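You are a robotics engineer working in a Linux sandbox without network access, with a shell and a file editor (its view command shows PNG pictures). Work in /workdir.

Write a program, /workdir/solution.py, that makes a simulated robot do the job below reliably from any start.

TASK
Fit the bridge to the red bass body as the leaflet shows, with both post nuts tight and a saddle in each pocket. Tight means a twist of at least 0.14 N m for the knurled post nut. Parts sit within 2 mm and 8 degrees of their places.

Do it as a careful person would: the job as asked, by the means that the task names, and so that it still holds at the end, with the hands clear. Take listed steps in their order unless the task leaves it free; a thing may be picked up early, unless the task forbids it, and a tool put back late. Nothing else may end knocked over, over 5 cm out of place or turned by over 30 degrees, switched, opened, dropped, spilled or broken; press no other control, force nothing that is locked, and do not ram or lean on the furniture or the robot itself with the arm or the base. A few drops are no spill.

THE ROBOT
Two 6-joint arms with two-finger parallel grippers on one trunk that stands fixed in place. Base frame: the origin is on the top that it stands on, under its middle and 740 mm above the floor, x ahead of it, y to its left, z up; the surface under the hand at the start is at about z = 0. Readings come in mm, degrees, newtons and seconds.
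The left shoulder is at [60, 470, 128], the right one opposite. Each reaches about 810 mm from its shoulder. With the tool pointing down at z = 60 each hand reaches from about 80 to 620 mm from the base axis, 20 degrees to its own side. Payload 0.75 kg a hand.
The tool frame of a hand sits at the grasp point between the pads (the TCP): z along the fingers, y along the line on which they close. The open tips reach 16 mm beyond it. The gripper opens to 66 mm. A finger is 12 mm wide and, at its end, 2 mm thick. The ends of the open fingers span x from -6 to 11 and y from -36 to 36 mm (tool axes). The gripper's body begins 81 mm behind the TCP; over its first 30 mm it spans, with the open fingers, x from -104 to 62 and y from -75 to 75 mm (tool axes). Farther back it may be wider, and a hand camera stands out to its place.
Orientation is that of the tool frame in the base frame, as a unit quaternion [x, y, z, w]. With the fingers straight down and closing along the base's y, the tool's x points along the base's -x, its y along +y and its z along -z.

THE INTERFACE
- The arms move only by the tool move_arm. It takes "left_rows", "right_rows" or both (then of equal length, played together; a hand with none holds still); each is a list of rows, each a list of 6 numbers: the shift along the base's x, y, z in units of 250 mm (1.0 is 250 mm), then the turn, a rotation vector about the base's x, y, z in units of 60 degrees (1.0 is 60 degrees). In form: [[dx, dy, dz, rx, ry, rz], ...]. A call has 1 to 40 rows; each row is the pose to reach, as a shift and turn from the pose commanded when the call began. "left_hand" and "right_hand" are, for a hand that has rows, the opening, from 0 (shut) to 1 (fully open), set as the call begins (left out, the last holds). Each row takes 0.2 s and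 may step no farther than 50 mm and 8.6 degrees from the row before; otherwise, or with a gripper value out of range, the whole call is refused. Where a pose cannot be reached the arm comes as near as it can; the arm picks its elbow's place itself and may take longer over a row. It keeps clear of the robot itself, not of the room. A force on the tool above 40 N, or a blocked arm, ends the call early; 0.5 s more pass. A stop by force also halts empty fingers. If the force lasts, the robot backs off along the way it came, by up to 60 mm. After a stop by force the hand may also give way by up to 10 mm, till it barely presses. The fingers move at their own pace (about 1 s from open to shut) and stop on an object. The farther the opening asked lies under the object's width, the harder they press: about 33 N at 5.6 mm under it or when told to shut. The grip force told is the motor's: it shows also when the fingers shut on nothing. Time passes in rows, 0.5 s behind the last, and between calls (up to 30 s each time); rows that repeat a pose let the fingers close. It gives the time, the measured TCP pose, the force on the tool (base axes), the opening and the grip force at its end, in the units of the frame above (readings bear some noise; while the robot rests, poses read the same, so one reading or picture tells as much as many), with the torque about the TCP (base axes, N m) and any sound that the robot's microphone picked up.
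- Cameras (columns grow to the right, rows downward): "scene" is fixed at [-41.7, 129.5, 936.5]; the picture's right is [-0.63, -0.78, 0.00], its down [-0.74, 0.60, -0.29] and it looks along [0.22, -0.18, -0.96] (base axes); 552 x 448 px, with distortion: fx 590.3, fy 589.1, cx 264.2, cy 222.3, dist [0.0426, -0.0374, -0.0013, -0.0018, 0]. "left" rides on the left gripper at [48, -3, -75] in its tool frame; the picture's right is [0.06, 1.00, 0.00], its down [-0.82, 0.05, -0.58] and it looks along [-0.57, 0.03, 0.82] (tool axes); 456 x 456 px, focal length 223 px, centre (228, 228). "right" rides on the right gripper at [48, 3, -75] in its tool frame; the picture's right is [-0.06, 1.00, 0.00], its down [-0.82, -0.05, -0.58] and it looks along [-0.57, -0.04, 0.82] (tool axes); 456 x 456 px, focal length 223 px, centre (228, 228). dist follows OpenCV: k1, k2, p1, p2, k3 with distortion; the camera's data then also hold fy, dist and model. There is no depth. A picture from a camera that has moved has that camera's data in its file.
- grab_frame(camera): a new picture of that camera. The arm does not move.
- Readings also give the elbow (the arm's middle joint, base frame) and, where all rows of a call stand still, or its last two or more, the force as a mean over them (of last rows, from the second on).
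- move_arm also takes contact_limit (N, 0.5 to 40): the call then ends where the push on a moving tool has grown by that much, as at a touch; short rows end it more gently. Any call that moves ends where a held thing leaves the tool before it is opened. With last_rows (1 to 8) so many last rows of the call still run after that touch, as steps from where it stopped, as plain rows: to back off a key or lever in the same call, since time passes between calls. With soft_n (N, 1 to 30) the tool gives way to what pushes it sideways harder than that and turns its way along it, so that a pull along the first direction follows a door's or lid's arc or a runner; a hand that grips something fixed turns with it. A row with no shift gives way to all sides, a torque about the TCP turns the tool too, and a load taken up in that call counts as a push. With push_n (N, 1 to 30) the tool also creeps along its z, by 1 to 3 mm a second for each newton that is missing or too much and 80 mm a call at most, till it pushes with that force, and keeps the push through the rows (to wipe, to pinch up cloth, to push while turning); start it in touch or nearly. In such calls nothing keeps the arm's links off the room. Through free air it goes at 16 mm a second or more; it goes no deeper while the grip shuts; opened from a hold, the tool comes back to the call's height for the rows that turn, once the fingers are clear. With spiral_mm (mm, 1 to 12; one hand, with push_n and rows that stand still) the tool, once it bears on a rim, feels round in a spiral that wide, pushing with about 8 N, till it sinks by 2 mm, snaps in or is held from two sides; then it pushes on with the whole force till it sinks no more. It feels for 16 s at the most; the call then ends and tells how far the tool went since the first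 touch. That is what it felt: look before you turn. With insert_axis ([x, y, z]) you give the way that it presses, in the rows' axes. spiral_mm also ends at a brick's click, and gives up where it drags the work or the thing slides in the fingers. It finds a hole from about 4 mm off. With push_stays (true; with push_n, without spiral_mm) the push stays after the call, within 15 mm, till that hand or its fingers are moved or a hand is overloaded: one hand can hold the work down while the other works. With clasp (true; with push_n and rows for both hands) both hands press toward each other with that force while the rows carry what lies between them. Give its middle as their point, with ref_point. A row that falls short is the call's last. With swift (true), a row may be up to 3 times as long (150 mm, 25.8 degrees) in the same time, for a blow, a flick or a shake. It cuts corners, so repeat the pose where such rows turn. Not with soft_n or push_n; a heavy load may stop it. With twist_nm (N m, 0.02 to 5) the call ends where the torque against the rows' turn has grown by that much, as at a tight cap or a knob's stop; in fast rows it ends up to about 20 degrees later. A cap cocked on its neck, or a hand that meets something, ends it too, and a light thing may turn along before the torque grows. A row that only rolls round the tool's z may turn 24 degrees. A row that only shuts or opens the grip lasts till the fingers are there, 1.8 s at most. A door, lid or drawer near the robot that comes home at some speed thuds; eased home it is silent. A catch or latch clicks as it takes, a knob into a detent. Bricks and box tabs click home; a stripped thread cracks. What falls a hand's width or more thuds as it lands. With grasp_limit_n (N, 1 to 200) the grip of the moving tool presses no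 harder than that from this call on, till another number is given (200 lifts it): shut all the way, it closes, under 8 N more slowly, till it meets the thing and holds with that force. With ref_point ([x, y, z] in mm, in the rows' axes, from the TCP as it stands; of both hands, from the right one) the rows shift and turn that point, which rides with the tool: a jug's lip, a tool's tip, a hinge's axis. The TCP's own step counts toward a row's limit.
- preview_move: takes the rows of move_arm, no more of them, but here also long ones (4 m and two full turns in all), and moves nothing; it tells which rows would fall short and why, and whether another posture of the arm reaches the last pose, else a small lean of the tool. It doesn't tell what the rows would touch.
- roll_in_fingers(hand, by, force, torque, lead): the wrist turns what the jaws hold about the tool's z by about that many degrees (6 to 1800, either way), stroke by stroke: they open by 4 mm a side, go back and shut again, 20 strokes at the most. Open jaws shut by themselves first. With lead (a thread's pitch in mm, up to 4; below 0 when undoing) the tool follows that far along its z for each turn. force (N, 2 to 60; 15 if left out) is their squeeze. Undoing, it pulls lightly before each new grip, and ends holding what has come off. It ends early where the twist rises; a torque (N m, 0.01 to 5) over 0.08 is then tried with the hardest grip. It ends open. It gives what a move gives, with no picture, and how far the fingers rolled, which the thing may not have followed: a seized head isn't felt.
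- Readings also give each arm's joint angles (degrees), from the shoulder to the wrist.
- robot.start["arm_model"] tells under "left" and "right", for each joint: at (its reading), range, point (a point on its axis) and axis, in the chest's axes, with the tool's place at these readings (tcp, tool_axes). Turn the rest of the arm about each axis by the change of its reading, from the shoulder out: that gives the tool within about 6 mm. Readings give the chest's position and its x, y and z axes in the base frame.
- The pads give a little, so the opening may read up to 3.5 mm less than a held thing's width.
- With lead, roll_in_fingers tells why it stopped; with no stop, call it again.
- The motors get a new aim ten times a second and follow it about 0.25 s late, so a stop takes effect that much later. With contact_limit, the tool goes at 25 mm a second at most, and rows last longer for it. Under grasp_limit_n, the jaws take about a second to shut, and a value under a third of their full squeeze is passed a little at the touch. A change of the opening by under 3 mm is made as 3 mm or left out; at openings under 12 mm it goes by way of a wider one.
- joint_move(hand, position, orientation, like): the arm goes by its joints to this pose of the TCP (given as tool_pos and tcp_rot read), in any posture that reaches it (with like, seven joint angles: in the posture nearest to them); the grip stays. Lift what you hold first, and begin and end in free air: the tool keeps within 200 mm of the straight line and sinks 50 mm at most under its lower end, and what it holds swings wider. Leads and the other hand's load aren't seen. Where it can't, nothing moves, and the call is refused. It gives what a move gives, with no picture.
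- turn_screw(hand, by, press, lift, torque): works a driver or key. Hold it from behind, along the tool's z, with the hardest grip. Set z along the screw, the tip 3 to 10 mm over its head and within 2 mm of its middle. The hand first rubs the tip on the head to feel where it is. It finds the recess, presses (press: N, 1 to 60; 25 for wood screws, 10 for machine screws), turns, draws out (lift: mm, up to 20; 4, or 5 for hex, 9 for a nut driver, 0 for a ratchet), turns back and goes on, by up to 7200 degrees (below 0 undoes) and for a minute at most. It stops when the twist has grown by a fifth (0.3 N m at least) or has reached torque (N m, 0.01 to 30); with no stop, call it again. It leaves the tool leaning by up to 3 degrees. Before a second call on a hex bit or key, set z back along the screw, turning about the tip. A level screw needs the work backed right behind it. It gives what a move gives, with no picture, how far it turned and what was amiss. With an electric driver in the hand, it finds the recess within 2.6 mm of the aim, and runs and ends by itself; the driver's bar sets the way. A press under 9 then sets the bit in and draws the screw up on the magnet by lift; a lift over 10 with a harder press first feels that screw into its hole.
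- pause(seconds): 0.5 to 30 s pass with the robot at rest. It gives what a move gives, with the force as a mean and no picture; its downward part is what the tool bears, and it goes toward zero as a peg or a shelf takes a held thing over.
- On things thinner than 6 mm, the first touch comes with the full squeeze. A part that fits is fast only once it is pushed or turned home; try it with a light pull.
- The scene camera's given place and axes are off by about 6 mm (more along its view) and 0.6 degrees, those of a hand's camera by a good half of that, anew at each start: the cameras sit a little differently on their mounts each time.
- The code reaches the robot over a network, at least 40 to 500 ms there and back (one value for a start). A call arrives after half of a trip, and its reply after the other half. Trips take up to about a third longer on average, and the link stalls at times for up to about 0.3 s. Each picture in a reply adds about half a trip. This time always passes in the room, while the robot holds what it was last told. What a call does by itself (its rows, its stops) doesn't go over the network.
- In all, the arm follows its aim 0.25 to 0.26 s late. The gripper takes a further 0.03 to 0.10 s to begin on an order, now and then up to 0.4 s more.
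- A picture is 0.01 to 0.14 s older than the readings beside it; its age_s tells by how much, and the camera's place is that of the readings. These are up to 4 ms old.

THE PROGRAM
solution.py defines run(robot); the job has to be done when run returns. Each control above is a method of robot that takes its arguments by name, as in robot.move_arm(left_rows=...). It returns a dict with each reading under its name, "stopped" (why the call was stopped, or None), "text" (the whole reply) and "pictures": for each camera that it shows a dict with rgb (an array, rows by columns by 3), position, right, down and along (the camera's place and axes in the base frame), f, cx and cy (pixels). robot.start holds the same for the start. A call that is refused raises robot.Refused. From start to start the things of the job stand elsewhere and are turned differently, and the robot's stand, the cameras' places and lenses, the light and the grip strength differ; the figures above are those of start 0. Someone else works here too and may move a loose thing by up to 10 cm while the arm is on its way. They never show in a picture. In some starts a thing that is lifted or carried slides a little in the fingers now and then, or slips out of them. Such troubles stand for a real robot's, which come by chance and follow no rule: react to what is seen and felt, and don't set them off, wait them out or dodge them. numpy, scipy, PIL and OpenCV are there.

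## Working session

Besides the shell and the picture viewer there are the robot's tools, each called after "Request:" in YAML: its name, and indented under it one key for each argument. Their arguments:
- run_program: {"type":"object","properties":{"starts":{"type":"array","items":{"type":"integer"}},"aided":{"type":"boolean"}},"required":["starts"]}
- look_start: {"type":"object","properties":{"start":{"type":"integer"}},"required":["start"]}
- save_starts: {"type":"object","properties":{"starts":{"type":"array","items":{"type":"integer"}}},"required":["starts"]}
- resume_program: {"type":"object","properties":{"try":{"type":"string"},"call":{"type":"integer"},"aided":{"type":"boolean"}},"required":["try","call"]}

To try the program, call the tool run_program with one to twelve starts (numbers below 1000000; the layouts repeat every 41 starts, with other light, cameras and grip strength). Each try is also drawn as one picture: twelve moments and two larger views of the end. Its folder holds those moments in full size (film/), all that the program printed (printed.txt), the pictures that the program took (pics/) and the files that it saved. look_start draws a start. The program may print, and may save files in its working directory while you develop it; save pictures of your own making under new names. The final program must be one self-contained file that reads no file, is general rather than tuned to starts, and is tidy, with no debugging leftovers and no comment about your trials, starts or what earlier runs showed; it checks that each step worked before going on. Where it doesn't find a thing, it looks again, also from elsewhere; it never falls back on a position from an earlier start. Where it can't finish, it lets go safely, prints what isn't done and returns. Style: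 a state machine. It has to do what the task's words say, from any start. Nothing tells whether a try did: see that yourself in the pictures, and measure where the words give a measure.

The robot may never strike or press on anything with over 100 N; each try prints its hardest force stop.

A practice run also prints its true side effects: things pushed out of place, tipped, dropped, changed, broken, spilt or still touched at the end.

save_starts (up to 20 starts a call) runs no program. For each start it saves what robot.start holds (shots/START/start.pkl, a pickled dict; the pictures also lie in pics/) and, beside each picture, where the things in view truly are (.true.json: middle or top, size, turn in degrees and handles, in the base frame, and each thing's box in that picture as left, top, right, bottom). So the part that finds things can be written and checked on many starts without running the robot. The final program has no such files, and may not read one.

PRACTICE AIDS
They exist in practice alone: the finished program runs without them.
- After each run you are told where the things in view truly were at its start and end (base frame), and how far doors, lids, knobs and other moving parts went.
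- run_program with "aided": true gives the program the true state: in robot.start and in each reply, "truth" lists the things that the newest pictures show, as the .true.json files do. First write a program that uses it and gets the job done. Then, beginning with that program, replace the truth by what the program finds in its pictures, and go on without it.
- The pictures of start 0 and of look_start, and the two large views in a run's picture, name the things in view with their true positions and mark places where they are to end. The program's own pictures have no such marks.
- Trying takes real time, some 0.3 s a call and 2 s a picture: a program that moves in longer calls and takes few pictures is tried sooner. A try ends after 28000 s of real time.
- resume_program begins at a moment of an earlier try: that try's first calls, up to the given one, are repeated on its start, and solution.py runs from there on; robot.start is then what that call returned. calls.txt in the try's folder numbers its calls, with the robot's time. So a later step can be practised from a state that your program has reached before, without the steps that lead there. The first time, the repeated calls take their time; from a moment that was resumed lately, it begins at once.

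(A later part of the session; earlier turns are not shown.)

```bash
cd /workdir && awk '/^#391 == retrace/,/^#412/' runs/035_start2/trace.txt | cut -c1-260; echo; awk '/^#547 == retrace/,/^#646/' runs/035_start13/trace.txt | grep -v "tight route" | cut -c1-260
```

```text
#391 == retrace 5
#395 rummage saddle 94 0.82 [ 265.92 -145.14   68.51   10.77   -9.61   91.58]
#395 == choose 5
#395 == examine 5
#402 judge [(0.72, 90, 0, 62), (0.71, 47, 0, 57), (0.67, 90, 0, 61), (0.64, 152, 0, 63), (0.62, 89, 0, 60), (0.56, 153, 0, 67), (0.51, 89, -89, 62), (0.43, 89, -89, 64), (0.43, 153, -1, 63)] [ 267.89 -137.65   62.26   90.3     1.27    1.09] ('TRUE', [269.0, -1
#402 == approach 5
#402 plan saddle right 57.1 False [ 268.37 -155.94   70.94   30.78   31.6   -84.58]
#404 measure saddle 60 0.77 0.77 [ 269.03 -138.27   60.62   90.17   -0.34   -0.51] ('TRUE', [269.0, -144.0, 62.0], 91.0, 48)
#404 plan saddle right 67.8 False [ 268.98 -142.77   74.7     0.     -0.     89.46]
#406 measure saddle 62 0.79 0.79 [ 268.3  -137.88   59.37   90.03    0.72    0.61] ('TRUE', [269.0, -144.0, 62.0], 91.0, 48)
#406 plan saddle right 64.2 False [ 268.49 -150.81   72.59   31.59  -31.13   86.8 ]
#408 measure saddle 70 0.78 0.28 [ 269.41 -138.41   58.43   90.38   -2.04   -1.94] ('TRUE', [269.0, -144.0, 62.0], 91.0, 48)
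Setback: the saddle is not as it was
#408 == recover 5
#410 == choose 5
#410 == approach 5
#410 plan saddle left 10.1 False [ 87.04 -51.64  20.66   0.     6.     0.  ]
#413 measure saddle 102 0.89 0.89 [ 82.22 -50.96   0.67  -0.04  -0.51 140.84] ('TRUE', [280.0, -276.0, 32.0], -89.0, 0)
#413 plan saddle left 10.5 False [ 87.01 -54.92  20.75   4.1   11.53 -39.01]
#415 measure saddle 80 0.89 0.89 [ 82.37 -51.06   0.57   0.25   0.15 -40.25] ('TRUE', [280.0, -276.0, 32.0], -89.0, 0)
#415 plan saddle left 10.2 False [ 87.12 -55.11  20.65   4.22  11.5  -40.1 ]
#415 == grasp 5
#417 measure saddle 90 1.0 1.0 [ 82.05 -50.93   1.2    0.18   0.16 -39.14] 
#418   land [ 0.2   0.96  1.9  -0.16  0.08  0.13] [  1.4 -11.3   0.7]
#419   land [-0.7  -1.04 -1.19  0.38 -0.21 -0.18] [ 0.3 -0.1 -0.7]
#420 measure saddle 90 1.0 1.0 [ 82.01 -51.07   1.25   0.23   0.19 -39.39] 
#420 grasp off [-0.76 -1.2  -1.25  0.32 -0.21  0.07]
#423 in hand 39 0.95 0.95 change [ 0.25 -0.02  0.87 -0.02  0.37 -0.28] at [ 1.34 -0.02 20.56] width 10.8
#423 == set_down 5
#423 spot 0.4 [120. -40. -30.]
#425 in hand 42 1.0 1.0 change [-0.08  0.03  0.27 -0.14  0.31 -0.02] at [ 1.26  0.01 20.84] width 10.8
#429 == approach 5
#429 plan saddle right 0.3 True [122.   -41.24  21.1    0.     0.   -29.76]
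#432 measure saddle 90 1.0 1.0 [120.55 -41.01  -0.99  -0.08  -0.19 -29.85] ('TRUE', [121.0, -39.0, 8.0], -120.0, 0)
#432 plan saddle right 0.1 True [122.7  -42.24  20.11   0.    -0.   -29.85]
#432 == grasp 5
#434 measure saddle 90 1.0 1.0 [120.73 -40.89  -0.89   0.1   -0.16 -29.95] 
#435   land [ 0.01 -0.68  1.13 -0.08  0.17 -0.  ] [-0.6 -3.5 -0.3]
#436 measure saddle 90 1.0 1.0 [121.01 -41.03  -0.4   -0.05  -0.12 -29.77] 
#436 grasp off [-0.3  -0.66  0.64 -0.08  0.17 -0.18]
#439 in hand 39 0.95 0.95 change [-0.88  0.01  0.78 -0.01  0.25  0.07] at [ 1.36  0.01 22.51] width 10.8
#439 == fit_saddle 5
DROP saddle from [ 269.05 -140.33   70.33] [([264.0, -96.0, 46.0], 90), ([269.0, -143.0, 62.0], 39), ([307.0, -144.0, 60.0], 0), ([288.0, -142.0, 60.0], 0)]
Setback: injected drop of the saddle
#442 == recover 5
#445 == retrace 5
#449 rummage saddle 109 0.99 [ 261.85 -102.41   45.08    8.01  123.79  123.03]
#449 == choose 5
#449 == examine 5
#456 judge [(0.82, 90, 0, 44), (0.8, 89, 0, 44), (0.74, 91, 0, 45), (0.74, 91, 0, 45), (0.67, 90, -89, 45), (0.66, 89, -89, 45), (0.65, 90, -89, 44), (0.61, 153, 0, 47), (0.56, 154, 0, 45)] [263.92 -89.95  44.71  90.12  -5.56  -5.64] ('TRUE', [264.0, -96.0, 46
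#456 == approach 5
#456 plan saddle right 21.7 False [ 261.81 -106.88   54.89   27.05   23.88  -94.33]
#458 measure saddle 73 0.94 0.94 [264.54 -90.12  43.58  90.16  -5.9   -5.91] ('TRUE', [269.0, -143.0, 62.0], 91.0, 39)
#458 plan saddle right 24.9 False [ 262.31 -107.05   53.76   27.15   23.81  -94.69]
#458 == grasp 5
#460 measure saddle 68 0.87 0.87 [264.7  -90.72  43.64  90.24  -6.16  -6.16] 
#461   land [-2.47 -0.67  1.06  0.1  -0.37  0.01] [2.3 2.7 0. ]
#462   land [-1.08 -1.18  1.11  0.04  0.06  0.07] [-0.8  0.8 -0.3]
#463   land [-1.05  0.18  1.14 -0.16 -0.25  0.03] [0.9 0.6 1.9]
#464 measure saddle 66 0.85 0.85 [264.59 -90.87  45.19  90.37  -5.91  -5.83] 
#464 grasp off [-0.36  0.2  -0.26  0.04 -0.25 -0.28]
#467 in hand 27 0.82 0.82 change [ 0.69 -0.   -0.44 -0.19  0.69  0.43] at [ 9.33 -0.   17.01] width 12.8
#467 == set_down 5
#467 spot 2.0 [258.05 -18.88  59.29]
#469 in hand 29 0.85 0.85 change [-0.59  0.    1.01  0.12 -1.05 -0.24] at [ 8.74  0.   18.02] width 12.8
#473 == examine 5
#480 judge [(0.91, 0, 0, 5), (0.9, 0, 0, 5), (0.89, 0, 0, 5), (0.83, 0, 0, 5), (0.74, 89, 0, 4), (0.69, 89, -89, 5), (0.68, 88, -89, 5), (0.66, 89, 0, 4), (0.65, 89, -1, 4)] [255.88 -16.58  -1.34  -0.     0.5   59.09] ('TRUE', [256.0, -15.0, 8.0], -31.0, 0)
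#480 == approach 5
#480 plan saddle right 0.9 True [257.21 -14.41  19.76   0.    -0.    59.09]
#482 measure saddle 103 0.9 0.9 [256.22 -15.88  -1.37   0.6    0.35  61.73] ('TRUE', [256.0, -15.0, 8.0], -31.0, 0)
#482 plan saddle right 0.5 True [257.48 -13.72  19.73   0.     0.    61.73]
#482 == grasp 5
#484 measure saddle 89 0.99 0.99 [256.07 -16.44  -1.14   0.54   0.23  59.52] 
#485   land [ 0.7  -0.26 -0.64 -0.03  0.26  0.03] [ 0.7  4.  -1.3]
#486 measure saddle 90 1.0 0.5 [256.22 -16.53  -0.84   0.61  -0.02  59.25] 
#486 grasp off [ 0.71 -0.45 -0.94 -0.03  0.26  0.3 ]
#489 in hand 46 1.0 1.0 change [-0.24 -0.03  0.52 -0.04 -0.03  0.16] at [ 3.06 -0.03 20.68] width 10.8
#489 == fit_saddle 5
#491 in hand 47 1.0 0.5 change [ 0.2  -0.09 -0.29  0.07  0.19  0.19] at [ 3.26 -0.11 20.39] width 10.8
Setback: the saddle does not show clearly in the fingers
#491 == recover 5
#493 == set_down 5
#493 spot 1.4 [220. -20.   0.]
#495 in hand 46 0.98 0.48 change [ 0.03 -0.04 -0.14  0.01 -0.38 -0.17] at [ 3.1  -0.07 20.54] width 10.8
#499 == examine 5
#506 judge [(0.92, 0, 0, 5), (0.92, 0, 0, 5), (0.92, 0, 0, 5), (0.92, 0, 0, 5), (0.73, 89, -89, 6), (0.7, 89, 0, 4), (0.69, 90, 0, 4), (0.69, 90, -89, 4), (0.69, 89, -89, 4)] [218.94 -18.84  -1.65  -0.08  -0.12  -0.09] ('TRUE', [219.0, -17.0, 8.0], -90.0, 0)
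#506 == approach 5
#506 plan saddle right 0.5 True [221.43 -18.84  19.45   0.     0.    -0.09]
#508 measure saddle 89 0.99 0.99 [219.12 -18.85  -0.92   0.1   -0.3    0.05] ('TRUE', [219.0, -17.0, 8.0], -90.0, 0)
#508 plan saddle right 0.3 True [221.58 -18.86  20.18   0.     0.     0.05]
#508 == grasp 5
#510 measure saddle 90 1.0 1.0 [218.87 -19.2   -1.07   0.12  -0.34   0.04] 
#511   land [ 0.76 -0.6   1.88  0.31  0.05 -0.11] [-1.8 -5.9  0.3]
#512   land [-1.02  0.29 -1.98 -0.26  0.07  0.12] [-0.7 -3.1 -0.7]
#513   land [ 0.17 -0.5  -0.5   0.08  0.06  0.01] [0.8 2.5 0.2]
#514 measure saddle 90 1.0 1.0 [218.95 -19.23  -0.42   0.15  -0.3    0.14] 
#514 grasp off [ 0.08 -0.53 -1.16  0.08  0.06 -0.1 ]
#517 in hand 38 1.0 1.0 change [-0.66  0.05  0.88 -0.07  0.39  0.12] at [ 1.9   0.05 20.82] width 10.8
#517 == fit_saddle 5
#519 in hand 39 1.0 1.0 change [ 0.03 -0.08  0.05  0.02  0.22  0.09] at [ 1.93 -0.02 20.88] width 10.8
#519 site 129 0.93 [ 0.06 -0.22  0.11 -0.16 -0.02  0.03]
#519 part from place [ 0.24  0.85 20.17  0.27  0.09  0.06] ('TRUE', [269.0, -139.0, 82.0], -89.0, 0)
#521   land [ 1.2  -3.8   6.25  1.1   0.7  -0.03] [0.3 3.3 9.3]
#522 in hand 34 0.87 0.87 change [-0.06 -0.07  0.05  0.09 -0.03  0.02] at [ 1.87 -0.1  20.92] width 10.8
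#522 site 130 0.91 [ 0.12 -0.1  -0.19 -0.15 -0.03 -0.  ]
#522 part from place [ 1.25  4.14 13.95  1.01 -0.7  -0.07] ('TRUE', [269.0, -136.0, 76.0], -89.0, 1)
#523 pressed [ 0.   0.  -0.5] [ 1.41  9.6  11.28] [ 2.   6.  15.1]
#524 in hand 37 0.97 0.97 change [-0.01  0.1  -0.02  0.12 -0.05  0.04] at [ 1.86  0.   20.91] width 10.8
#524 off seat [ 1.42  9.69 11.3 ] ('TRUE', [270.0, -131.0, 73.0], -89.0, 2)
#525   land [-0.21 -6.8   5.4   1.35  0.71  0.05] [0.1 2.6 4.8]
#526   land [-0.52 -6.49  5.43  1.23  0.59  0.04] [1.9 5.6 8.3]
#527 in hand 38 0.97 0.97 change [-0.06  0.02  0.11 -0.05  0.06  0.06] at [ 1.79  0.02 21.02] width 10.8
#527 site 130 0.92 [-0.18 -0.01  0.03 -0.16  0.02  0.02]
#527 part from place [-0.22  6.98 12.41  1.18 -0.61 -0.09] ('TRUE', [268.0, -134.0, 74.0], -89.0, 1)
#528 pressed [ 0.   0.  -0.5] [ 0.15  8.54 11.56] [ 0.8  5.8 18.9]
#529 in hand 39 1.0 1.0 change [ 0.13 -0.04 -0.17  0.05  0.51 -0.13] at [ 1.93 -0.02 20.85] width 10.8
#529 off seat [ 0.02  8.49 11.72] ('TRUE', [268.0, -132.0, 74.0], -89.0, 2)
#530   land [-0.72 -5.86  5.84  1.05  0.52  0.37] [0.2 2.6 7.9]
#531   land [-0.86 -6.76  5.1   1.16  0.4   0.14] [0.6 7.3 9.7]
#532 in hand 38 1.0 1.0 change [-0.1   0.04  0.08 -0.11 -0.12  0.14] at [ 1.83  0.01 20.94] width 10.8
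#532 site 127 0.9 [-0.09  0.14  0.1  -0.05 -0.05 -0.03]
#532 part from place [-0.82  7.01 12.21  1.11  0.07  0.19] ('TRUE', [267.0, -134.0, 74.0], -89.0, 1)
#533 pressed [ 0.   0.  -0.5] [-0.07  8.02 11.56] [-2.2  4.4 18.4]
#534 in hand 38 0.97 0.97 change [ 0.07  0.02 -0.07  0.01  0.28 -0.1 ] at [ 1.89  0.04 20.86] width 10.8
#534 off seat [-0.14  8.04 11.63] ('TRUE', [268.0, -133.0, 74.0], -89.0, 2)
#535   land [-0.56 -5.86  5.5   1.24  0.41  0.18] [0.3 5.  9.9]
#536 in hand 38 1.0 1.0 change [ 0.05  0.   -0.08  0.02  0.05  0.04] at [ 1.94  0.04 20.78] width 10.8
#536 site 133 0.94 [ 0.16 -0.31 -0.09 -0.07  0.19  0.02]
#536 part from place [-1.05  6.49 12.82  1.23 -0.3   0.22] ('TRUE', [267.0, -134.0, 75.0], -89.0, 1)
#537 pressed [ 0.   0.  -0.5] [-0.77  8.58 11.69] [ 0.   5.9 20.5]
#538 in hand 38 1.0 1.0 change [ 0.07 -0.04 -0.15  0.01  0.26 -0.14] at [ 2.01 -0.   20.63] width 10.8
#538 off seat [-0.84  8.53 11.83] ('TRUE', [267.0, -132.0, 74.0], -89.0, 1)
#539   land [-1.23 -6.41  5.3   1.35  0.43  0.08] [-1.2  4.7  9.8]
#540 in hand 38 1.0 1.0 change [-0.06  0.01  0.05 -0.15 -0.04  0.16] at [ 1.95  0.   20.68] width 10.8
#540 site 127 0.91 [-0.13 -0.07  0.14  0.07  0.01  0.03]
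#540 part from place [-1.14  6.92 12.38  1.36 -0.02  0.09] ('TRUE', [267.0, -134.0, 75.0], -89.0, 1)
#541 pressed [ 0.   0.  -0.5] [-0.53  9.06 11.44] [-2.7  2.5 16.9]
#542 in hand 38 1.0 1.0 change [ 0.08  0.03 -0.08 -0.08  0.21 -0.02] at [ 2.03  0.03 20.61] width 10.8
#542 off seat [-0.61  9.08 11.52] ('TRUE', [267.0, -132.0, 73.0], -89.0, 2)
#543   land [-1.13 -6.6   5.47  1.37  0.5   0.17] [0.1 7.4 9.8]
#544 in hand 37 0.97 0.97 change [-0.08 -0.02  0.05 -0.13 -0.22  0.19] at [ 1.94  0.01 20.65] width 10.8
#544 site 128 0.91 [-0.05  0.17  0.15  0.16  0.04  0.03]
#544 part from place [-1.17  6.85 12.46  1.5  -0.51 -0.01] ('TRUE', [267.0, -134.0, 75.0], -89.0, 1)
#545 pressed [ 0.   0.  -0.5] [-1.12  8.73 11.24] [-1.6  3.3 16.4]
#546 in hand 38 1.0 1.0 change [ 0.05  0.03 -0.02  0.1   0.25 -0.17] at [ 2.    0.03 20.63] width 10.8
#546 off seat [-1.17  8.75 11.25] ('TRUE', [267.0, -132.0, 74.0], -89.0, 1)
#547   land [-1.17 -6.14  5.29  1.26  0.32  0.18] [0.5 6.3 9.7]
#548 in hand 38 1.0 1.0 change [ 0.03 -0.02 -0.09 -0.06 -0.05  0.08] at [ 2.03  0.02 20.54] width 10.8
#548 site 130 0.93 [ 0.21 -0.06 -0.28  0.2   0.12 -0.09]
#548 part from place [-1.59  6.53 12.75  1.17 -0.17  0.36] ('TRUE', [267.0, -134.0, 75.0], -89.0, 1)
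Setback: the saddle does not go into its pocket
#548 == recover 5
#550 == set_down 5
#550 spot 1.4 [220. -20.   0.]
#552 in hand 38 1.0 1.0 change [ 0.17 -0.   -0.21  0.03  0.18 -0.22] at [ 2.19  0.01 20.33] width 10.8
#556 == approach 5
#556 plan saddle right 0.3 True [224.73 -21.91  21.1    0.     0.    -0.26]
#558 measure saddle 90 1.0 1.0 [222.03 -21.62  -0.83   0.1   -0.21  -0.46] ('TRUE', [222.0, -20.0, 8.0], -90.0, 0)
#558 plan saddle right 0.4 True [224.51 -21.65  20.27  -0.     0.    -0.46]
#558 == grasp 5
#560 measure saddle 90 1.0 1.0 [222.33 -21.92  -1.31   0.11  -0.29  -0.24] 
#561   land [ 1.47 -0.95  2.02  0.31  0.16 -0.29] [ 2.1  4.9 -0.2]
#562   land [-0.32  0.88  0.54 -0.04 -0.07  0.28] [ 0.5  1.2 -0.1]
#563 measure saddle 90 1.0 1.0 [222.16 -21.85  -0.72   0.09  -0.25  -0.38] 
#563 grasp off [-0.15  0.94 -0.05 -0.04 -0.07  0.43]
#566 in hand 43 0.98 0.98 change [-0.26  0.05  0.95 -0.05  0.38  0.28] at [ 2.03  0.05 22.  ] width 10.8
#566 == fit_saddle 5
DROP saddle from [245.55 -67.91  51.51] [([246.0, -66.0, 48.0], 0), ([269.0, -141.0, 60.0], 0)]
Setback: injected drop of the saddle
#569 == recover 5
#572 == retrace 5
#576 rummage saddle 107 0.93 [245.06 -67.67  40.33   2.    -2.05   1.91]
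#576 == choose 5
#576 == examine 5
#583 judge [(0.95, 1, 1, 45), (0.94, 0, 0, 46), (0.94, 0, 0, 46), (0.94, 0, 0, 46), (0.93, 1, 1, 46), (0.93, 0, 0, 46), (0.89, 0, 0, 46), (0.78, 89, -89, 46), (0.77, 89, -89, 45)] [ 244.71  -67.62   38.83   -1.6     0.6  -176.82] ('TRUE', [246.0, -66.0, 48.0],
#583 == approach 5
#583 plan saddle right 3.9 True [247.33 -67.52  59.93   0.     0.     3.17]
#585 measure saddle 89 0.99 0.99 [ 244.54  -67.8    39.47   -1.07    0.65 -175.9 ] ('TRUE', [246.0, -66.0, 48.0], -86.0, 0)
#585 plan saddle right 3.0 True [247.12 -67.67  60.57   0.    -0.     4.09]
#585 == grasp 5
#587 measure saddle 88 0.98 0.98 [ 244.79  -67.93   39.48   -0.79    0.49 -175.12] 
#588   land [ 0.63 -0.27  0.69  0.11  0.17  0.07] [-1.8 -3.1 -1.3]
#589 measure saddle 90 1.0 1.0 [ 245.22  -68.25   39.18   -0.33    0.55 -176.1 ] 
#589 grasp off [ 0.24 -0.66  0.99  0.11  0.17  1.04]
#592 in hand 51 1.0 1.0 change [ 0.07 -0.03  0.54 -0.22 -0.06  0.38] at [ 2.95 -0.03 22.62] width 10.8
#592 == fit_saddle 5
#594 in hand 49 0.98 0.48 change [-0.06 -0.07  0.   -0.08 -0.23  0.22] at [ 2.89 -0.1  22.63] width 10.8
Setback: the saddle does not show clearly in the fingers
#594 == recover 5
#596 == set_down 5
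#596 spot 1.3 [220. -20. 180.]
#598 in hand 49 0.98 0.48 change [-0.19 -0.    0.18 -0.2  -0.5   0.  ] at [ 2.76 -0.03 22.8 ] width 10.8
#602 == examine 5
#609 judge [(0.92, 0, 0, 5), (0.91, 0, 0, 5), (0.91, 0, 0, 5), (0.91, 0, 0, 5), (0.73, 89, -89, 5), (0.71, 89, -89, 5), (0.7, 90, 0, 4), (0.7, 90, 0, 4), (0.7, 89, -89, 4)] [219.71 -19.91  -1.21  -0.98   0.45 179.67] ('TRUE', [220.0, -18.0, 8.0], -90.0, 0)
#609 == approach 5
#609 plan saddle right 0.6 True [222.14 -19.89  19.89   0.    -0.    -0.33]
#611 measure saddle 90 1.0 1.0 [ 219.78  -20.06   -0.97    0.93   -0.49 -179.4 ] ('TRUE', [220.0, -18.0, 8.0], -90.0, 0)
#611 plan saddle right 0.4 True [222.21 -19.99  20.13  -0.    -0.     0.6 ]
#611 == grasp 5
#613 measure saddle 90 1.0 1.0 [219.94 -20.24  -1.32  -0.77   0.31 179.8 ] 
#614   land [ 0.03 -0.3   1.35  0.08  0.06 -0.21] [-2.8 -7.4 -1.1]
#615   land [-0.29 -1.6  -0.57  0.19  0.05  0.13] [ 0.3  1.3 -1. ]
#616   land [-0.08 -0.6  -1.15 -0.03  0.06 -0.1 ] [2.1 4.9 0.2]
#617 measure saddle 90 1.0 1.0 [ 219.62  -20.15   -0.27    0.68   -0.25 -179.76] 
#617 grasp off [ 0.24 -0.5  -2.2  -0.03  0.06 -0.53]
#620 in hand 39 1.0 1.0 change [-0.37 -0.05  0.99  0.1   0.69  0.11] at [ 2.32 -0.05 19.89] width 10.8
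#620 == fit_saddle 5
DROP saddle from [ 268.14 -140.27   72.65] [([253.0, -87.0, 48.0], 0), ([269.0, -141.0, 60.0], 0), ([288.0, -143.0, 60.0], 0)]
Setback: injected drop of the saddle
#623 == recover 5
#626 == retrace 5
< truncated lines 213-259 >
....45  39.24   1.49  -0.41   3.17] ('TRUE', [255.0, -91.0, 48.0], -87.0, 0)
#693 plan saddle right 3.6 True [256.36 -92.49  60.34  -0.    -0.     3.17]
#693 == grasp 5
#695 measure saddle 85 0.94 0.94 [253.99 -92.44  39.18   1.29  -0.36   3.3 ] 
#696   land [ 0.32 -0.92  0.5   0.1   0.24 -0.05] [ 0.3 -0.2 -0.9]
#697 measure saddle 89 0.99 0.99 [254.1  -92.41  39.37   1.25  -0.34   3.25] 
#697 grasp off [ 0.21 -0.9   0.3   0.1   0.24 -0.  ]
#700 in hand 46 0.98 0.98 change [ 0.19 -0.01  0.5   0.2   0.88  0.08] at [ 2.94 -0.01 21.89] width 10.8
#700 == fit_saddle 5
#702 in hand 47 0.96 0.96 change [-0.08 -0.06  0.07 -0.11 -0.16  0.27] at [ 2.87 -0.07 21.96] width 10.8
#702 site 132 0.91 [-0.06  0.1   0.34  0.28  0.03  0.2 ]
#702 part from place [-0.8   0.65 21.97 -0.17 -0.15 -0.21] ('TRUE', [267.0, -140.0, 84.0], -89.0, 1)
#704   land [ 1.4  -2.54  5.24  0.75  0.46  0.06] [-1.4 -2.7  4.5]
#705   land [ 1.89 -2.45  5.32  0.87  0.45 -0.05] [ 2.1  3.4 10.8]
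#706 in hand 45 0.94 0.94 change [-0.03 -0.03 -0.05 -0.02 -0.08 -0.02] at [ 2.83 -0.1  21.91] width 10.8
#706 site 137 0.95 [ 0.13 -0.31 -0.23  0.1   0.04 -0.11]
#706 part from place [ 1.93  2.76 13.21  1.07 -0.53  0.01] ('TRUE', [270.0, -138.0, 75.0], -89.0, 1)
#707 pressed [ 0.   0.  -0.5] [ 3.42  4.82 12.96] [-1.  -2.3 17.6]
#708 in hand 47 1.0 1.0 change [ 0.09 -0.17  0.04  0.22  1.32  0.1 ] at [ 2.93 -0.28 21.95] width 10.8
#708 off seat [ 3.34  4.64 12.92] ('TRUE', [272.0, -136.0, 75.0], -89.0, 1)
#709   land [ 1.86 -1.83  5.68  0.83  0.55 -0.  ] [-0.4 -0.3  9.3]
#710 in hand 45 0.94 0.94 change [ 0.17  0.06 -0.4   0.22 -0.07  0.05] at [ 3.1  -0.21 21.54] width 10.8
#710 site 128 0.9 [-0.13  0.18  0.11  0.2   0.03  0.18]
#710 part from place [ 1.73  1.9  12.93  0.29  0.71 -0.25] ('TRUE', [270.0, -139.0, 75.0], -89.0, 1)
#711 pressed [ 0.   0.  -0.5] [ 3.98  4.96 12.82] [-1.6 -3.8 17.8]
#712 in hand 40 0.87 0.87 change [ 0.15 -0.01 -0.18  0.15  1.28 -0.09] at [ 3.25 -0.22 21.36] width 10.8
#712 off seat [ 3.83  4.94 12.99] ('TRUE', [272.0, -136.0, 75.0], -89.0, 1)
#713   land [ 2.2  -2.74  5.64  0.9   0.55  0.08] [ 1.3  2.4 11.8]
#714 in hand 43 0.96 0.96 change [-0.08 -0.03  0.11  0.33 -0.12 -0.19] at [ 3.17 -0.25 21.47] width 10.8
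#714 site 148 0.97 [-0.    0.02 -0.21  0.14  0.12 -0.17]
#714 part from place [ 2.03  2.84 13.07  0.46  0.53  0.5 ] ('TRUE', [270.0, -138.0, 75.0], -89.0, 1)
#715 pressed [ 0.   0.  -0.5] [ 4.63  6.22 12.77] [ 0.4 -0.8 16.3]
#716 in hand 44 0.98 0.98 change [ 0.21  0.06 -0.24 -0.02  1.28  0.  ] at [ 3.38 -0.19 21.23] width 10.8
#716 off seat [ 4.4   6.26 13.  ] ('TRUE', [273.0, -135.0, 75.0], -89.0, 2)
#717   land [ 2.64 -2.81  5.8   0.96  0.62  0.13] [-1.8 -1.8  9. ]
#718 in hand 44 0.98 0.98 change [-0.02 -0.02 -0.01  0.04 -0.06 -0.08] at [ 3.36 -0.22 21.23] width 10.8
#718 site 151 0.97 [ 0.01  0.06  0.14  0.2   0.11 -0.06]
#718 part from place [ 2.26  2.98 13.11  0.87  0.61  0.33] ('TRUE', [271.0, -138.0, 75.0], -89.0, 1)
#719 pressed [ 0.   0.  -0.5] [ 4.11  5.23 12.96] [ 0.7 -0.9 20.8]
#720 in hand 44 0.98 0.98 change [ 0.18  0.04 -0.17 -0.05  1.33  0.03] at [ 3.54 -0.18 21.05] width 10.8
#720 off seat [ 3.91  5.26 13.12] ('TRUE', [272.0, -136.0, 75.0], -89.0, 2)
#721   land [ 2.52 -2.71  5.63  1.03  0.55  0.03] [2.3 2.5 9.6]
#722 in hand 43 0.96 0.96 change [-0.06 -0.04  0.08  0.01 -0.08 -0.07] at [ 3.48 -0.22 21.13] width 10.8
#722 site 139 0.91 [-0.26  0.07  0.17  0.25 -0.01  0.21]
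#722 part from place [ 2.41  2.94 12.82  0.99  0.82  0.05] ('TRUE', [271.0, -138.0, 75.0], -89.0, 1)
#723 pressed [ 0.   0.  -0.5] [ 4.8   6.06 12.59] [ 1.3  0.9 18.6]
#724 in hand 44 1.0 1.0 change [ 0.19  0.05 -0.28  0.04  1.26 -0.01] at [ 3.67 -0.17 20.85] width 10.8
#724 off seat [ 4.58  6.09 12.85] ('TRUE', [272.0, -135.0, 75.0], -89.0, 2)
#725   land [ 2.27 -1.97  5.29  0.7   0.48  0.2 ] [ 1.9  1.8 10.8]
#726 in hand 43 0.98 0.98 change [ 0.   -0.04  0.    0.1   0.03 -0.04] at [ 3.67 -0.21 20.85] width 10.8
#726 site 139 0.91 [ 0.19 -0.3  -0.04  0.14  0.01 -0.05]
#726 part from place [ 1.43  2.27 12.85  0.63  0.79  0.43] ('TRUE', [270.0, -139.0, 75.0], -89.0, 1)
#727 pressed [ 0.   0.  -0.5] [ 3.36  4.97 12.82] [-0.4 -0.7 21.1]
#728 in hand 37 0.84 0.84 change [ 0.04  0.   -0.07 -0.05  0.31  0.04] at [ 3.72 -0.21 20.78] width 10.8
#728 off seat [ 3.3   4.97 12.88] ('TRUE', [271.0, -136.0, 75.0], -89.0, 2)
#729   land [ 2.59 -3.41  5.44  1.04  0.48 -0.01] [ 3.4  5.2 12.7]
#730 in hand 42 0.95 0.95 change [ 0.04  0.02 -0.12 -0.09  0.02 -0.07] at [ 3.76 -0.19 20.66] width 10.8
#730 site 143 0.92 [-0.27  0.23 -0.08  0.17  0.1  -0.08]
#730 part from place [ 2.12  3.37 13.07  1.14 -0.22  0.18] ('TRUE', [270.0, -138.0, 75.0], -89.0, 1)
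Setback: the saddle does not go into its pocket
#730 == recover 5
#732 == set_down 5
#732 spot 1.3 [220. -20.   0.]
#734 in hand 44 1.0 1.0 change [-0.09  0.05  0.1  -0.15 -0.18  0.05] at [ 3.67 -0.15 20.76] width 10.8
#738 == approach 5
#738 plan saddle right 0.3 True [222.62 -20.58  21.1   -0.     0.     0.04]
#740 measure saddle 90 1.0 1.0 [219.64 -20.35  -0.59   0.07  -0.26  -0.12] ('TRUE', [220.0, -18.0, 8.0], -90.0, 0)
#740 plan saddle right 0.3 True [222.11 -20.37  20.51  -0.     0.    -0.12]
#740 == grasp 5
#742 measure saddle 89 0.99 0.99 [219.77 -20.45  -1.04  -0.03  -0.33  -0.25] 
#743   land [ 0.76  0.43 -1.73 -0.15  0.06 -0.27] [-0.1 -1.1  0.4]
#744   land [-0.25 -1.06  0.06  0.08  0.06  0.07] [-1.5 -1.4 -1.3]
#745 measure saddle 90 1.0 1.0 [219.67 -20.47  -0.5    0.14  -0.38  -0.29] 
#745 grasp off [-0.15 -1.08 -0.48  0.08  0.06  0.11]
#748 in hand 42 1.0 1.0 change [-0.11 -0.02  0.83  0.13  0.4  -0.05] at [ 2.23 -0.02 21.45] width 10.8
#748 == fit_saddle 5
#750 in hand 43 1.0 1.0 change [ 0.1  -0.08 -0.05 -0.05  0.41  0.2 ] at [ 2.33 -0.09 21.39] width 10.8
#750 site 125 0.89 [ 0.13  0.18 -0.    0.23  0.09  0.08]
#750 part from place [-0.69  0.22 20.69 -0.26  0.33  0.19] ('TRUE', [268.0, -141.0, 83.0], -89.0, 1)
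#752   land [ 1.12 -2.38  5.45  0.81  0.56 -0.  ] [0.  0.  6.6]
#753   land [ 1.1  -2.09  5.35  0.92  0.55  0.  ] [ 1.6  1.7 11.1]
#754 in hand 43 1.0 1.0 change [-0.03 -0.02 -0.01  0.04 -0.08  0.09] at [ 2.29 -0.11 21.39] width 10.8
#754 site 127 0.91 [-0.02 -0.52  0.08  0.19  0.01 -0.01]
#754 part from place [ 1.35  2.75 12.85  0.94 -0.53 -0.12] ('TRUE', [269.0, -138.0, 75.0], -89.0, 1)
#755 pressed [ 0.   0.  -0.5] [ 3.45  5.23 12.59] [-0.9 -0.3 20. ]
#756 in hand 42 1.0 1.0 change [ 0.1  -0.15 -0.03  0.41  1.31 -0.14] at [ 2.39 -0.27 21.36] width 10.8
#756 off seat [ 3.36  5.07 12.61] ('TRUE', [271.0, -136.0, 75.0], -89.0, 1)
#757   land [ 1.79 -2.38  5.38  0.93  0.54  0.1 ] [ 1.6  2.1 11.7]
#758 in hand 40 0.95 0.95 change [ 0.19  0.04 -0.52  0.07 -0.12  0.11] at [ 2.58 -0.23 20.84] width 10.8
#758 site 134 0.96 [ 0.45  0.25 -0.24  0.13  0.06 -0.14]
#758 part from place [ 1.08  2.17 13.24  0.5   0.6   0.24] ('TRUE', [270.0, -139.0, 75.0], -89.0, 0)
#759 pressed [ 0.   0.  -0.5] [ 3.38  5.24 13.06] [-2.3 -2.5 18.3]
#760 in hand 37 0.9 0.9 change [ 0.07 -0.01 -0.01  0.19  1.04 -0.07] at [ 2.66 -0.24 20.84] width 10.8
#760 off seat [ 3.31  5.23 13.06] ('TRUE', [272.0, -136.0, 75.0], -89.0, 1)
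#761   land [ 1.76 -1.89  5.91  0.87  0.44 -0.11] [-1.  -1.9 11.1]
#762 in hand 41 1.0 1.0 change [ 0.09  0.01 -0.12  0.17  0.09 -0.03] at [ 2.74 -0.22 20.72] width 10.8
#762 site 130 0.9 [-0.5   0.04  0.1   0.16  0.08  0.12]
#762 part from place [ 1.92  2.11 12.99  0.47  0.68  0.02] ('TRUE', [270.0, -139.0, 75.0], -89.0, 1)
#763 pressed [ 0.   0.  -0.5] [ 4.3   5.37 13.21] [ 0.1 -0.2 19.2]
#764 in hand 41 0.98 0.98 change [ 0.09  0.05 -0.14  0.03  0.99  0.05] at [ 2.84 -0.18 20.58] width 10.8
#764 off seat [ 4.19  5.41 13.34] ('TRUE', [272.0, -136.0, 75.0], -89.0, 2)
#765   land [ 1.85 -2.18  5.59  0.97  0.59 -0.01] [0.5 0.  9.5]
#766 in hand 40 0.98 0.98 change [ 0.01 -0.04 -0.03  0.03 -0.02 -0.  ] at [ 2.85 -0.22 20.55] width 10.8
#766 site 134 0.91 [-0.15  0.02 -0.02  0.25  0.   -0.09]
#766 part from place [ 1.8   2.38 12.96  0.81  0.47  0.07] ('TRUE', [270.0, -138.0, 75.0], -89.0, 1)
#767 pressed [ 0.   0.  -0.5] [ 3.66  4.7  12.91] [ 0.5 -0.3 21.5]
#768 in hand 39 0.98 0.98 change [ 0.06 -0.05 -0.04  0.09  1.26 -0.02] at [ 2.91 -0.27 20.51] width 10.8
#768 off seat [ 3.6   4.65 12.94] ('TRUE', [271.0, -136.0, 75.0], -89.0, 2)
#769   land [ 2.35 -1.94  5.73  0.95  0.46 -0.1 ] [-0.9 -2.1  9.8]
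#770 in hand 39 0.95 0.95 change [ 0.02  0.05 -0.03  0.05 -0.01 -0.09] at [ 2.93 -0.21 20.48] width 10.8
#770 site 135 0.91 [ 0.27 -0.17  0.15  0.15  0.08  0.14]
#770 part from place [ 1.62  2.21 12.85  0.91  0.72  0.  ] ('TRUE', [270.0, -139.0, 75.0], -89.0, 1)
#771 pressed [ 0.   0.  -0.5] [ 3.65  5.11 12.73] [ 0.1 -0.2 19. ]
#772 in hand 35 0.9 0.9 change [ 0.17  0.01 -0.25 -0.01  1.01 -0.24] at [ 3.09 -0.2  20.22] width 10.8
#772 off seat [ 3.46  5.1  12.97] ('TRUE', [271.0, -136.0, 75.0], -89.0, 2)
#773   land [ 2.29 -2.72  5.37  0.95  0.45  0.15] [-0.2  0.4  8.6]
#774 in hand 40 1.0 1.0 change [ 0.1   0.03 -0.06  0.02  0.23 -0.32] at [ 3.19 -0.17 20.16] width 10.8
#774 site 139 0.91 [ 0.04  0.21 -0.02  0.14  0.01  0.  ]
#774 part from place [ 1.6   2.64 12.98  0.87  0.84  0.79] ('TRUE', [270.0, -138.0, 75.0], -89.0, 1)
#775 pressed [ 0.   0.  -0.5] [ 3.08  4.66 13.08] [-2.4 -3.9 16. ]
#776 in hand 38 0.97 0.97 change [-0.12 -0.05  0.06  0.02  0.28 -0.07] at [ 3.07 -0.22 20.22] width 10.8
#776 off seat [ 3.21  4.62 13.04] ('TRUE', [271.0, -136.0, 75.0], -89.0, 2)
#777   land [ 2.27 -2.53  5.58  0.96  0.54  0.23] [0.5 0.5 9.7]
#778 in hand 39 1.0 1.0 change [ 0.08  0.02 -0.12  0.05  0.09  0.08] at [ 3.15 -0.21 20.1 ] width 10.8
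#778 site 136 0.91 [ 0.09  0.11 -0.    0.15  0.05  0.04]
#778 part from place [ 1.7   2.52 12.94  0.86 -0.22  0.28] ('TRUE', [270.0, -138.0, 75.0], -89.0, 1)
Setback: the saddle does not go into its pocket
#778 == recover 5
#780 == set_down 5
#780 spot 1.3 [220. -20.   0.]
#782 in hand 39 1.0 1.0 change [-0.06  0.07 -0.   -0.1  -0.3  -0.18] at [ 3.09 -0.14 20.1 ] width 10.8
#786 == approach 5
#786 plan saddle right 0.3 True [222.63 -20.79  21.1    0.     0.    -0.19]
#788 measure saddle 90 1.0 1.0 [219.65 -20.83  -1.16   0.03  -0.16  -3.42] ('TRUE', [220.0, -19.0, 8.0], -93.0, 0)
#788 plan saddle right 0.4 True [222.13 -20.98  19.94  -0.    -0.    -3.42]
#788 == grasp 5
#790 measure saddle 90 1.0 1.0 [219.72 -21.    -1.02   0.12  -0.29  -3.65] 
#791   land [ 0.79 -0.1  -0.55 -0.01  0.09 -0.2 ] [-0.8 -1.9 -1.2]
#792 measure saddle 90 1.0 1.0 [219.89 -20.9   -0.36  -0.03  -0.18  -3.68] 
#792 grasp off [ 0.63  0.   -1.21 -0.01  0.09 -0.17]
#795 in hand 46 1.0 0.5 change [-0.24 -0.05  0.95 -0.1  -0.07 -0.2 ] at [ 2.9  -0.05 20.84] width 10.8
#795 == finish 5
#795 spot 0.1 [220. -20.   0.]
#797 in hand 45 0.98 0.48 change [-0.17 -0.05  0.79 -0.09 -0.16 -0.31] at [ 2.97 -0.05 20.68] width 10.8
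Not done: the saddle at -10 mm along the bridge.
Not done: the saddle at -28 mm along the bridge.
calls 802 real s 2223 cpu 85

#547 == retrace 6
#551 rummage saddle 67 0.58 [ 290.39 -243.75   55.71    0.17    0.09   76.29]
#553 rummage saddle 65 0.65 [ 285.15 -242.73   63.22   77.42   54.61   54.78]
#555 rummage saddle 64 0.62 [ 290.07 -243.54   63.82  -59.56   75.25   59.33]
#557 rummage saddle 76 0.67 [ 290.25 -247.68   70.29    4.98  174.15   41.12]
#559 rummage saddle 68 0.65 [ 291.46 -236.52   63.81   77.52   63.72  -77.46]
#559 == choose 6
#559 == search 6
#611 rummage saddle 68 0.72 [ 291.8  -236.98   70.85  109.91  115.08   26.81]
#611 == choose 6
#611 == examine 6
#618 site 151 0.71 [ 0.02  0.   -0.27  0.35 -0.08  0.  ]
#618 fitted saddle 25 0.32 -0.18 [-0.45  0.52  5.78 -0.96 -0.94 -0.57] ('TRUE', [292.0, -242.0, 62.0], -15.0, 35)
#618 site 177 0.89 [-0.41  0.02  0.07  0.66  0.15 -0.2 ]
#618 fitted saddle 34 0.43 -0.07 [ 0.08  0.08 -3.06 -0.2   0.31  0.33] ('TRUE', [292.0, -242.0, 62.0], -15.0, 35)
#618 site 202 0.8 [ 0.29  0.07  0.52 -0.14 -0.07  0.18]
#618 fitted saddle 39 0.49 0.49 [ 0.04 -0.05  4.12  0.16 -0.04  0.1 ] ('TRUE', [292.0, -242.0, 62.0], -15.0, 35)
#618 judge [(0.64, 33, -49, 60), (0.51, 90, 0, 61), (0.48, 153, 0, 62), (0.48, 153, 0, 62), (0.43, 153, 0, 59), (0.43, 153, -1, 53), (0.42, 153, 0, 49), (0.41, 90, 0, 60), (0.39, 90, -89, 60)] [ 290.65 -245.77   54.21  -21.93   28.72   72.81] ('TRUE', [292.0, 
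#618 == approach 6
#618 plan saddle right 40.6 True [ 294.25 -232.29   70.25  -20.93   27.24   73.  ]
#620 measure saddle 82 0.91 0.91 [ 290.33 -246.96   52.79  -22.38   29.03   72.73] ('TRUE', [292.0, -242.0, 62.0], -15.0, 35)
#620 plan saddle right 44.1 True [ 293.92 -233.43   68.79  -20.94   27.24   73.03]
#620 == grasp 6
#622 measure saddle 83 0.92 0.92 [ 290.67 -246.91   52.28  -22.96   29.34   72.35] 
#623   land [-0.   -0.92 12.05 -1.17  1.32 -0.05] [-1.5  1.9 11.7]
#624 measure saddle 111 0.97 0.97 [ 290.78 -246.81   52.09  -22.37   30.14   72.27] 
#624 grasp off [-0.31 -1.3  12.17 -2.03  1.58 -0.22]
#625   land [-1.59 -0.38  1.09  0.04 -0.05 -0.02] [-0.8 -1.7  0.1]
#626   land [-0.71 -0.95 12.19 -1.28  1.27 -0.27] [-2.1  1.6 16.5]
#627 measure saddle 85 0.94 0.94 [ 290.66 -247.24   51.86  -22.85   30.05   72.01] 
#627 grasp off [-0.52 -0.85 12.64 -0.96  1.49  0.05]
#628   land [-0.15  0.16  0.61 -0.02  0.03 -0.17] [-0.5 -0.1 -0.6]
#629   land [-0.13 -0.05 12.65 -1.32  1.26 -0.25] [ 0.   5.  16.9]
#630 measure saddle 71 0.79 0.79 [ 290.9  -247.59   51.31  -24.49   32.24   71.88] 
#630 grasp off [-1.12 -0.32 13.45 -1.26  3.8  -0.52]
#631   land [-0.49  0.07  0.87  0.06  0.02 -0.17] [0.3 1.1 1.2]
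#632   land [-0.24 -0.3  13.45 -1.48  1.52 -0.26] [ 1.1  5.7 17.4]
#633 measure saddle 73 0.81 0.81 [ 290.56 -247.66   50.89  -25.17   32.9    71.5 ] 
#633 grasp off [-0.68  0.04 13.95 -1.42  2.42 -0.  ]
Setback: the fingers do not get round the saddle
#633 == recover 6
#635 == choose 6
#635 == examine 6
#642 site 162 0.87 [-0.08 -0.12 -1.5   0.17  0.    0.12]
#642 fitted saddle 39 0.49 -0.01 [-0.46  0.1  -0.35 -0.2  -0.96 -0.82] ('TRUE', [292.0, -242.0, 62.0], -15.0, 35)
#642 site 165 0.82 [ 0.2   0.    1.34  0.54  0.24 -0.33]
#642 fitted saddle 24 0.34 0.34 [ 0.05  0.07  2.01 -0.15  0.09  0.06] ('TRUE', [292.0, -242.0, 62.0], -15.0, 35)
#642 site 168 0.7 [-0.12 -0.19 -0.17  0.08 -0.14  0.19]
#642 fitted saddle 29 0.37 0.37 [ 0.3   0.32  0.69 -0.4   0.38 -0.6 ] ('TRUE', [292.0, -242.0, 62.0], -15.0, 35)
#642 judge [(0.78, 33, -49, 58), (0.77, 33, -49, 58), (0.54, 90, 0, 62), (0.48, 153, 0, 62), (0.45, 153, 0, 60), (0.44, 90, -89, 60), (0.43, 89, -89, 58), (0.34, 153, 0, 63), (0.32, 90, 0, 60)] [ 290.78 -245.83   53.04  -21.92   28.88   73.26] ('TRUE', [292.0,
#642 == approach 6
#642 plan saddle right 43.3 False [ 291.16 -244.5    72.96    0.      0.   -104.51]
#644 measure saddle 87 0.97 0.97 [ 290.99 -246.05   55.08  -22.54   27.85   73.34] ('TRUE', [292.0, -242.0, 62.0], -15.0, 35)
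#644 plan saddle right 42.9 False [ 291.26 -244.73   75.03   -0.      0.   -104.19]
#644 == grasp 6
#646 measure saddle 77 0.86 0.86 [ 290.66 -245.85   55.21  -20.51   29.31   72.65] 
```

```bash
cd /workdir && ls runs/035_start2/dbg | awk -F_ '$1>=393 && $1<=410' | tr '\n' ' '; echo; ls runs/035_start13/dbg | awk -F_ '$1>=547 && $1<=635' | tr '\n' ' '
```

```text
395_rummage.png 404_saddle.png 406_saddle.png 408_saddle.png 
551_rummage.png 553_rummage.png 555_rummage.png 557_rummage.png 559_rummage.png 611_rummage.png 618_fittedsaddle.png 618_site.png 620_saddle.png 622_saddle.png 624_saddle.png 627_saddle.png 630_saddle.png 633_saddle.png 
```

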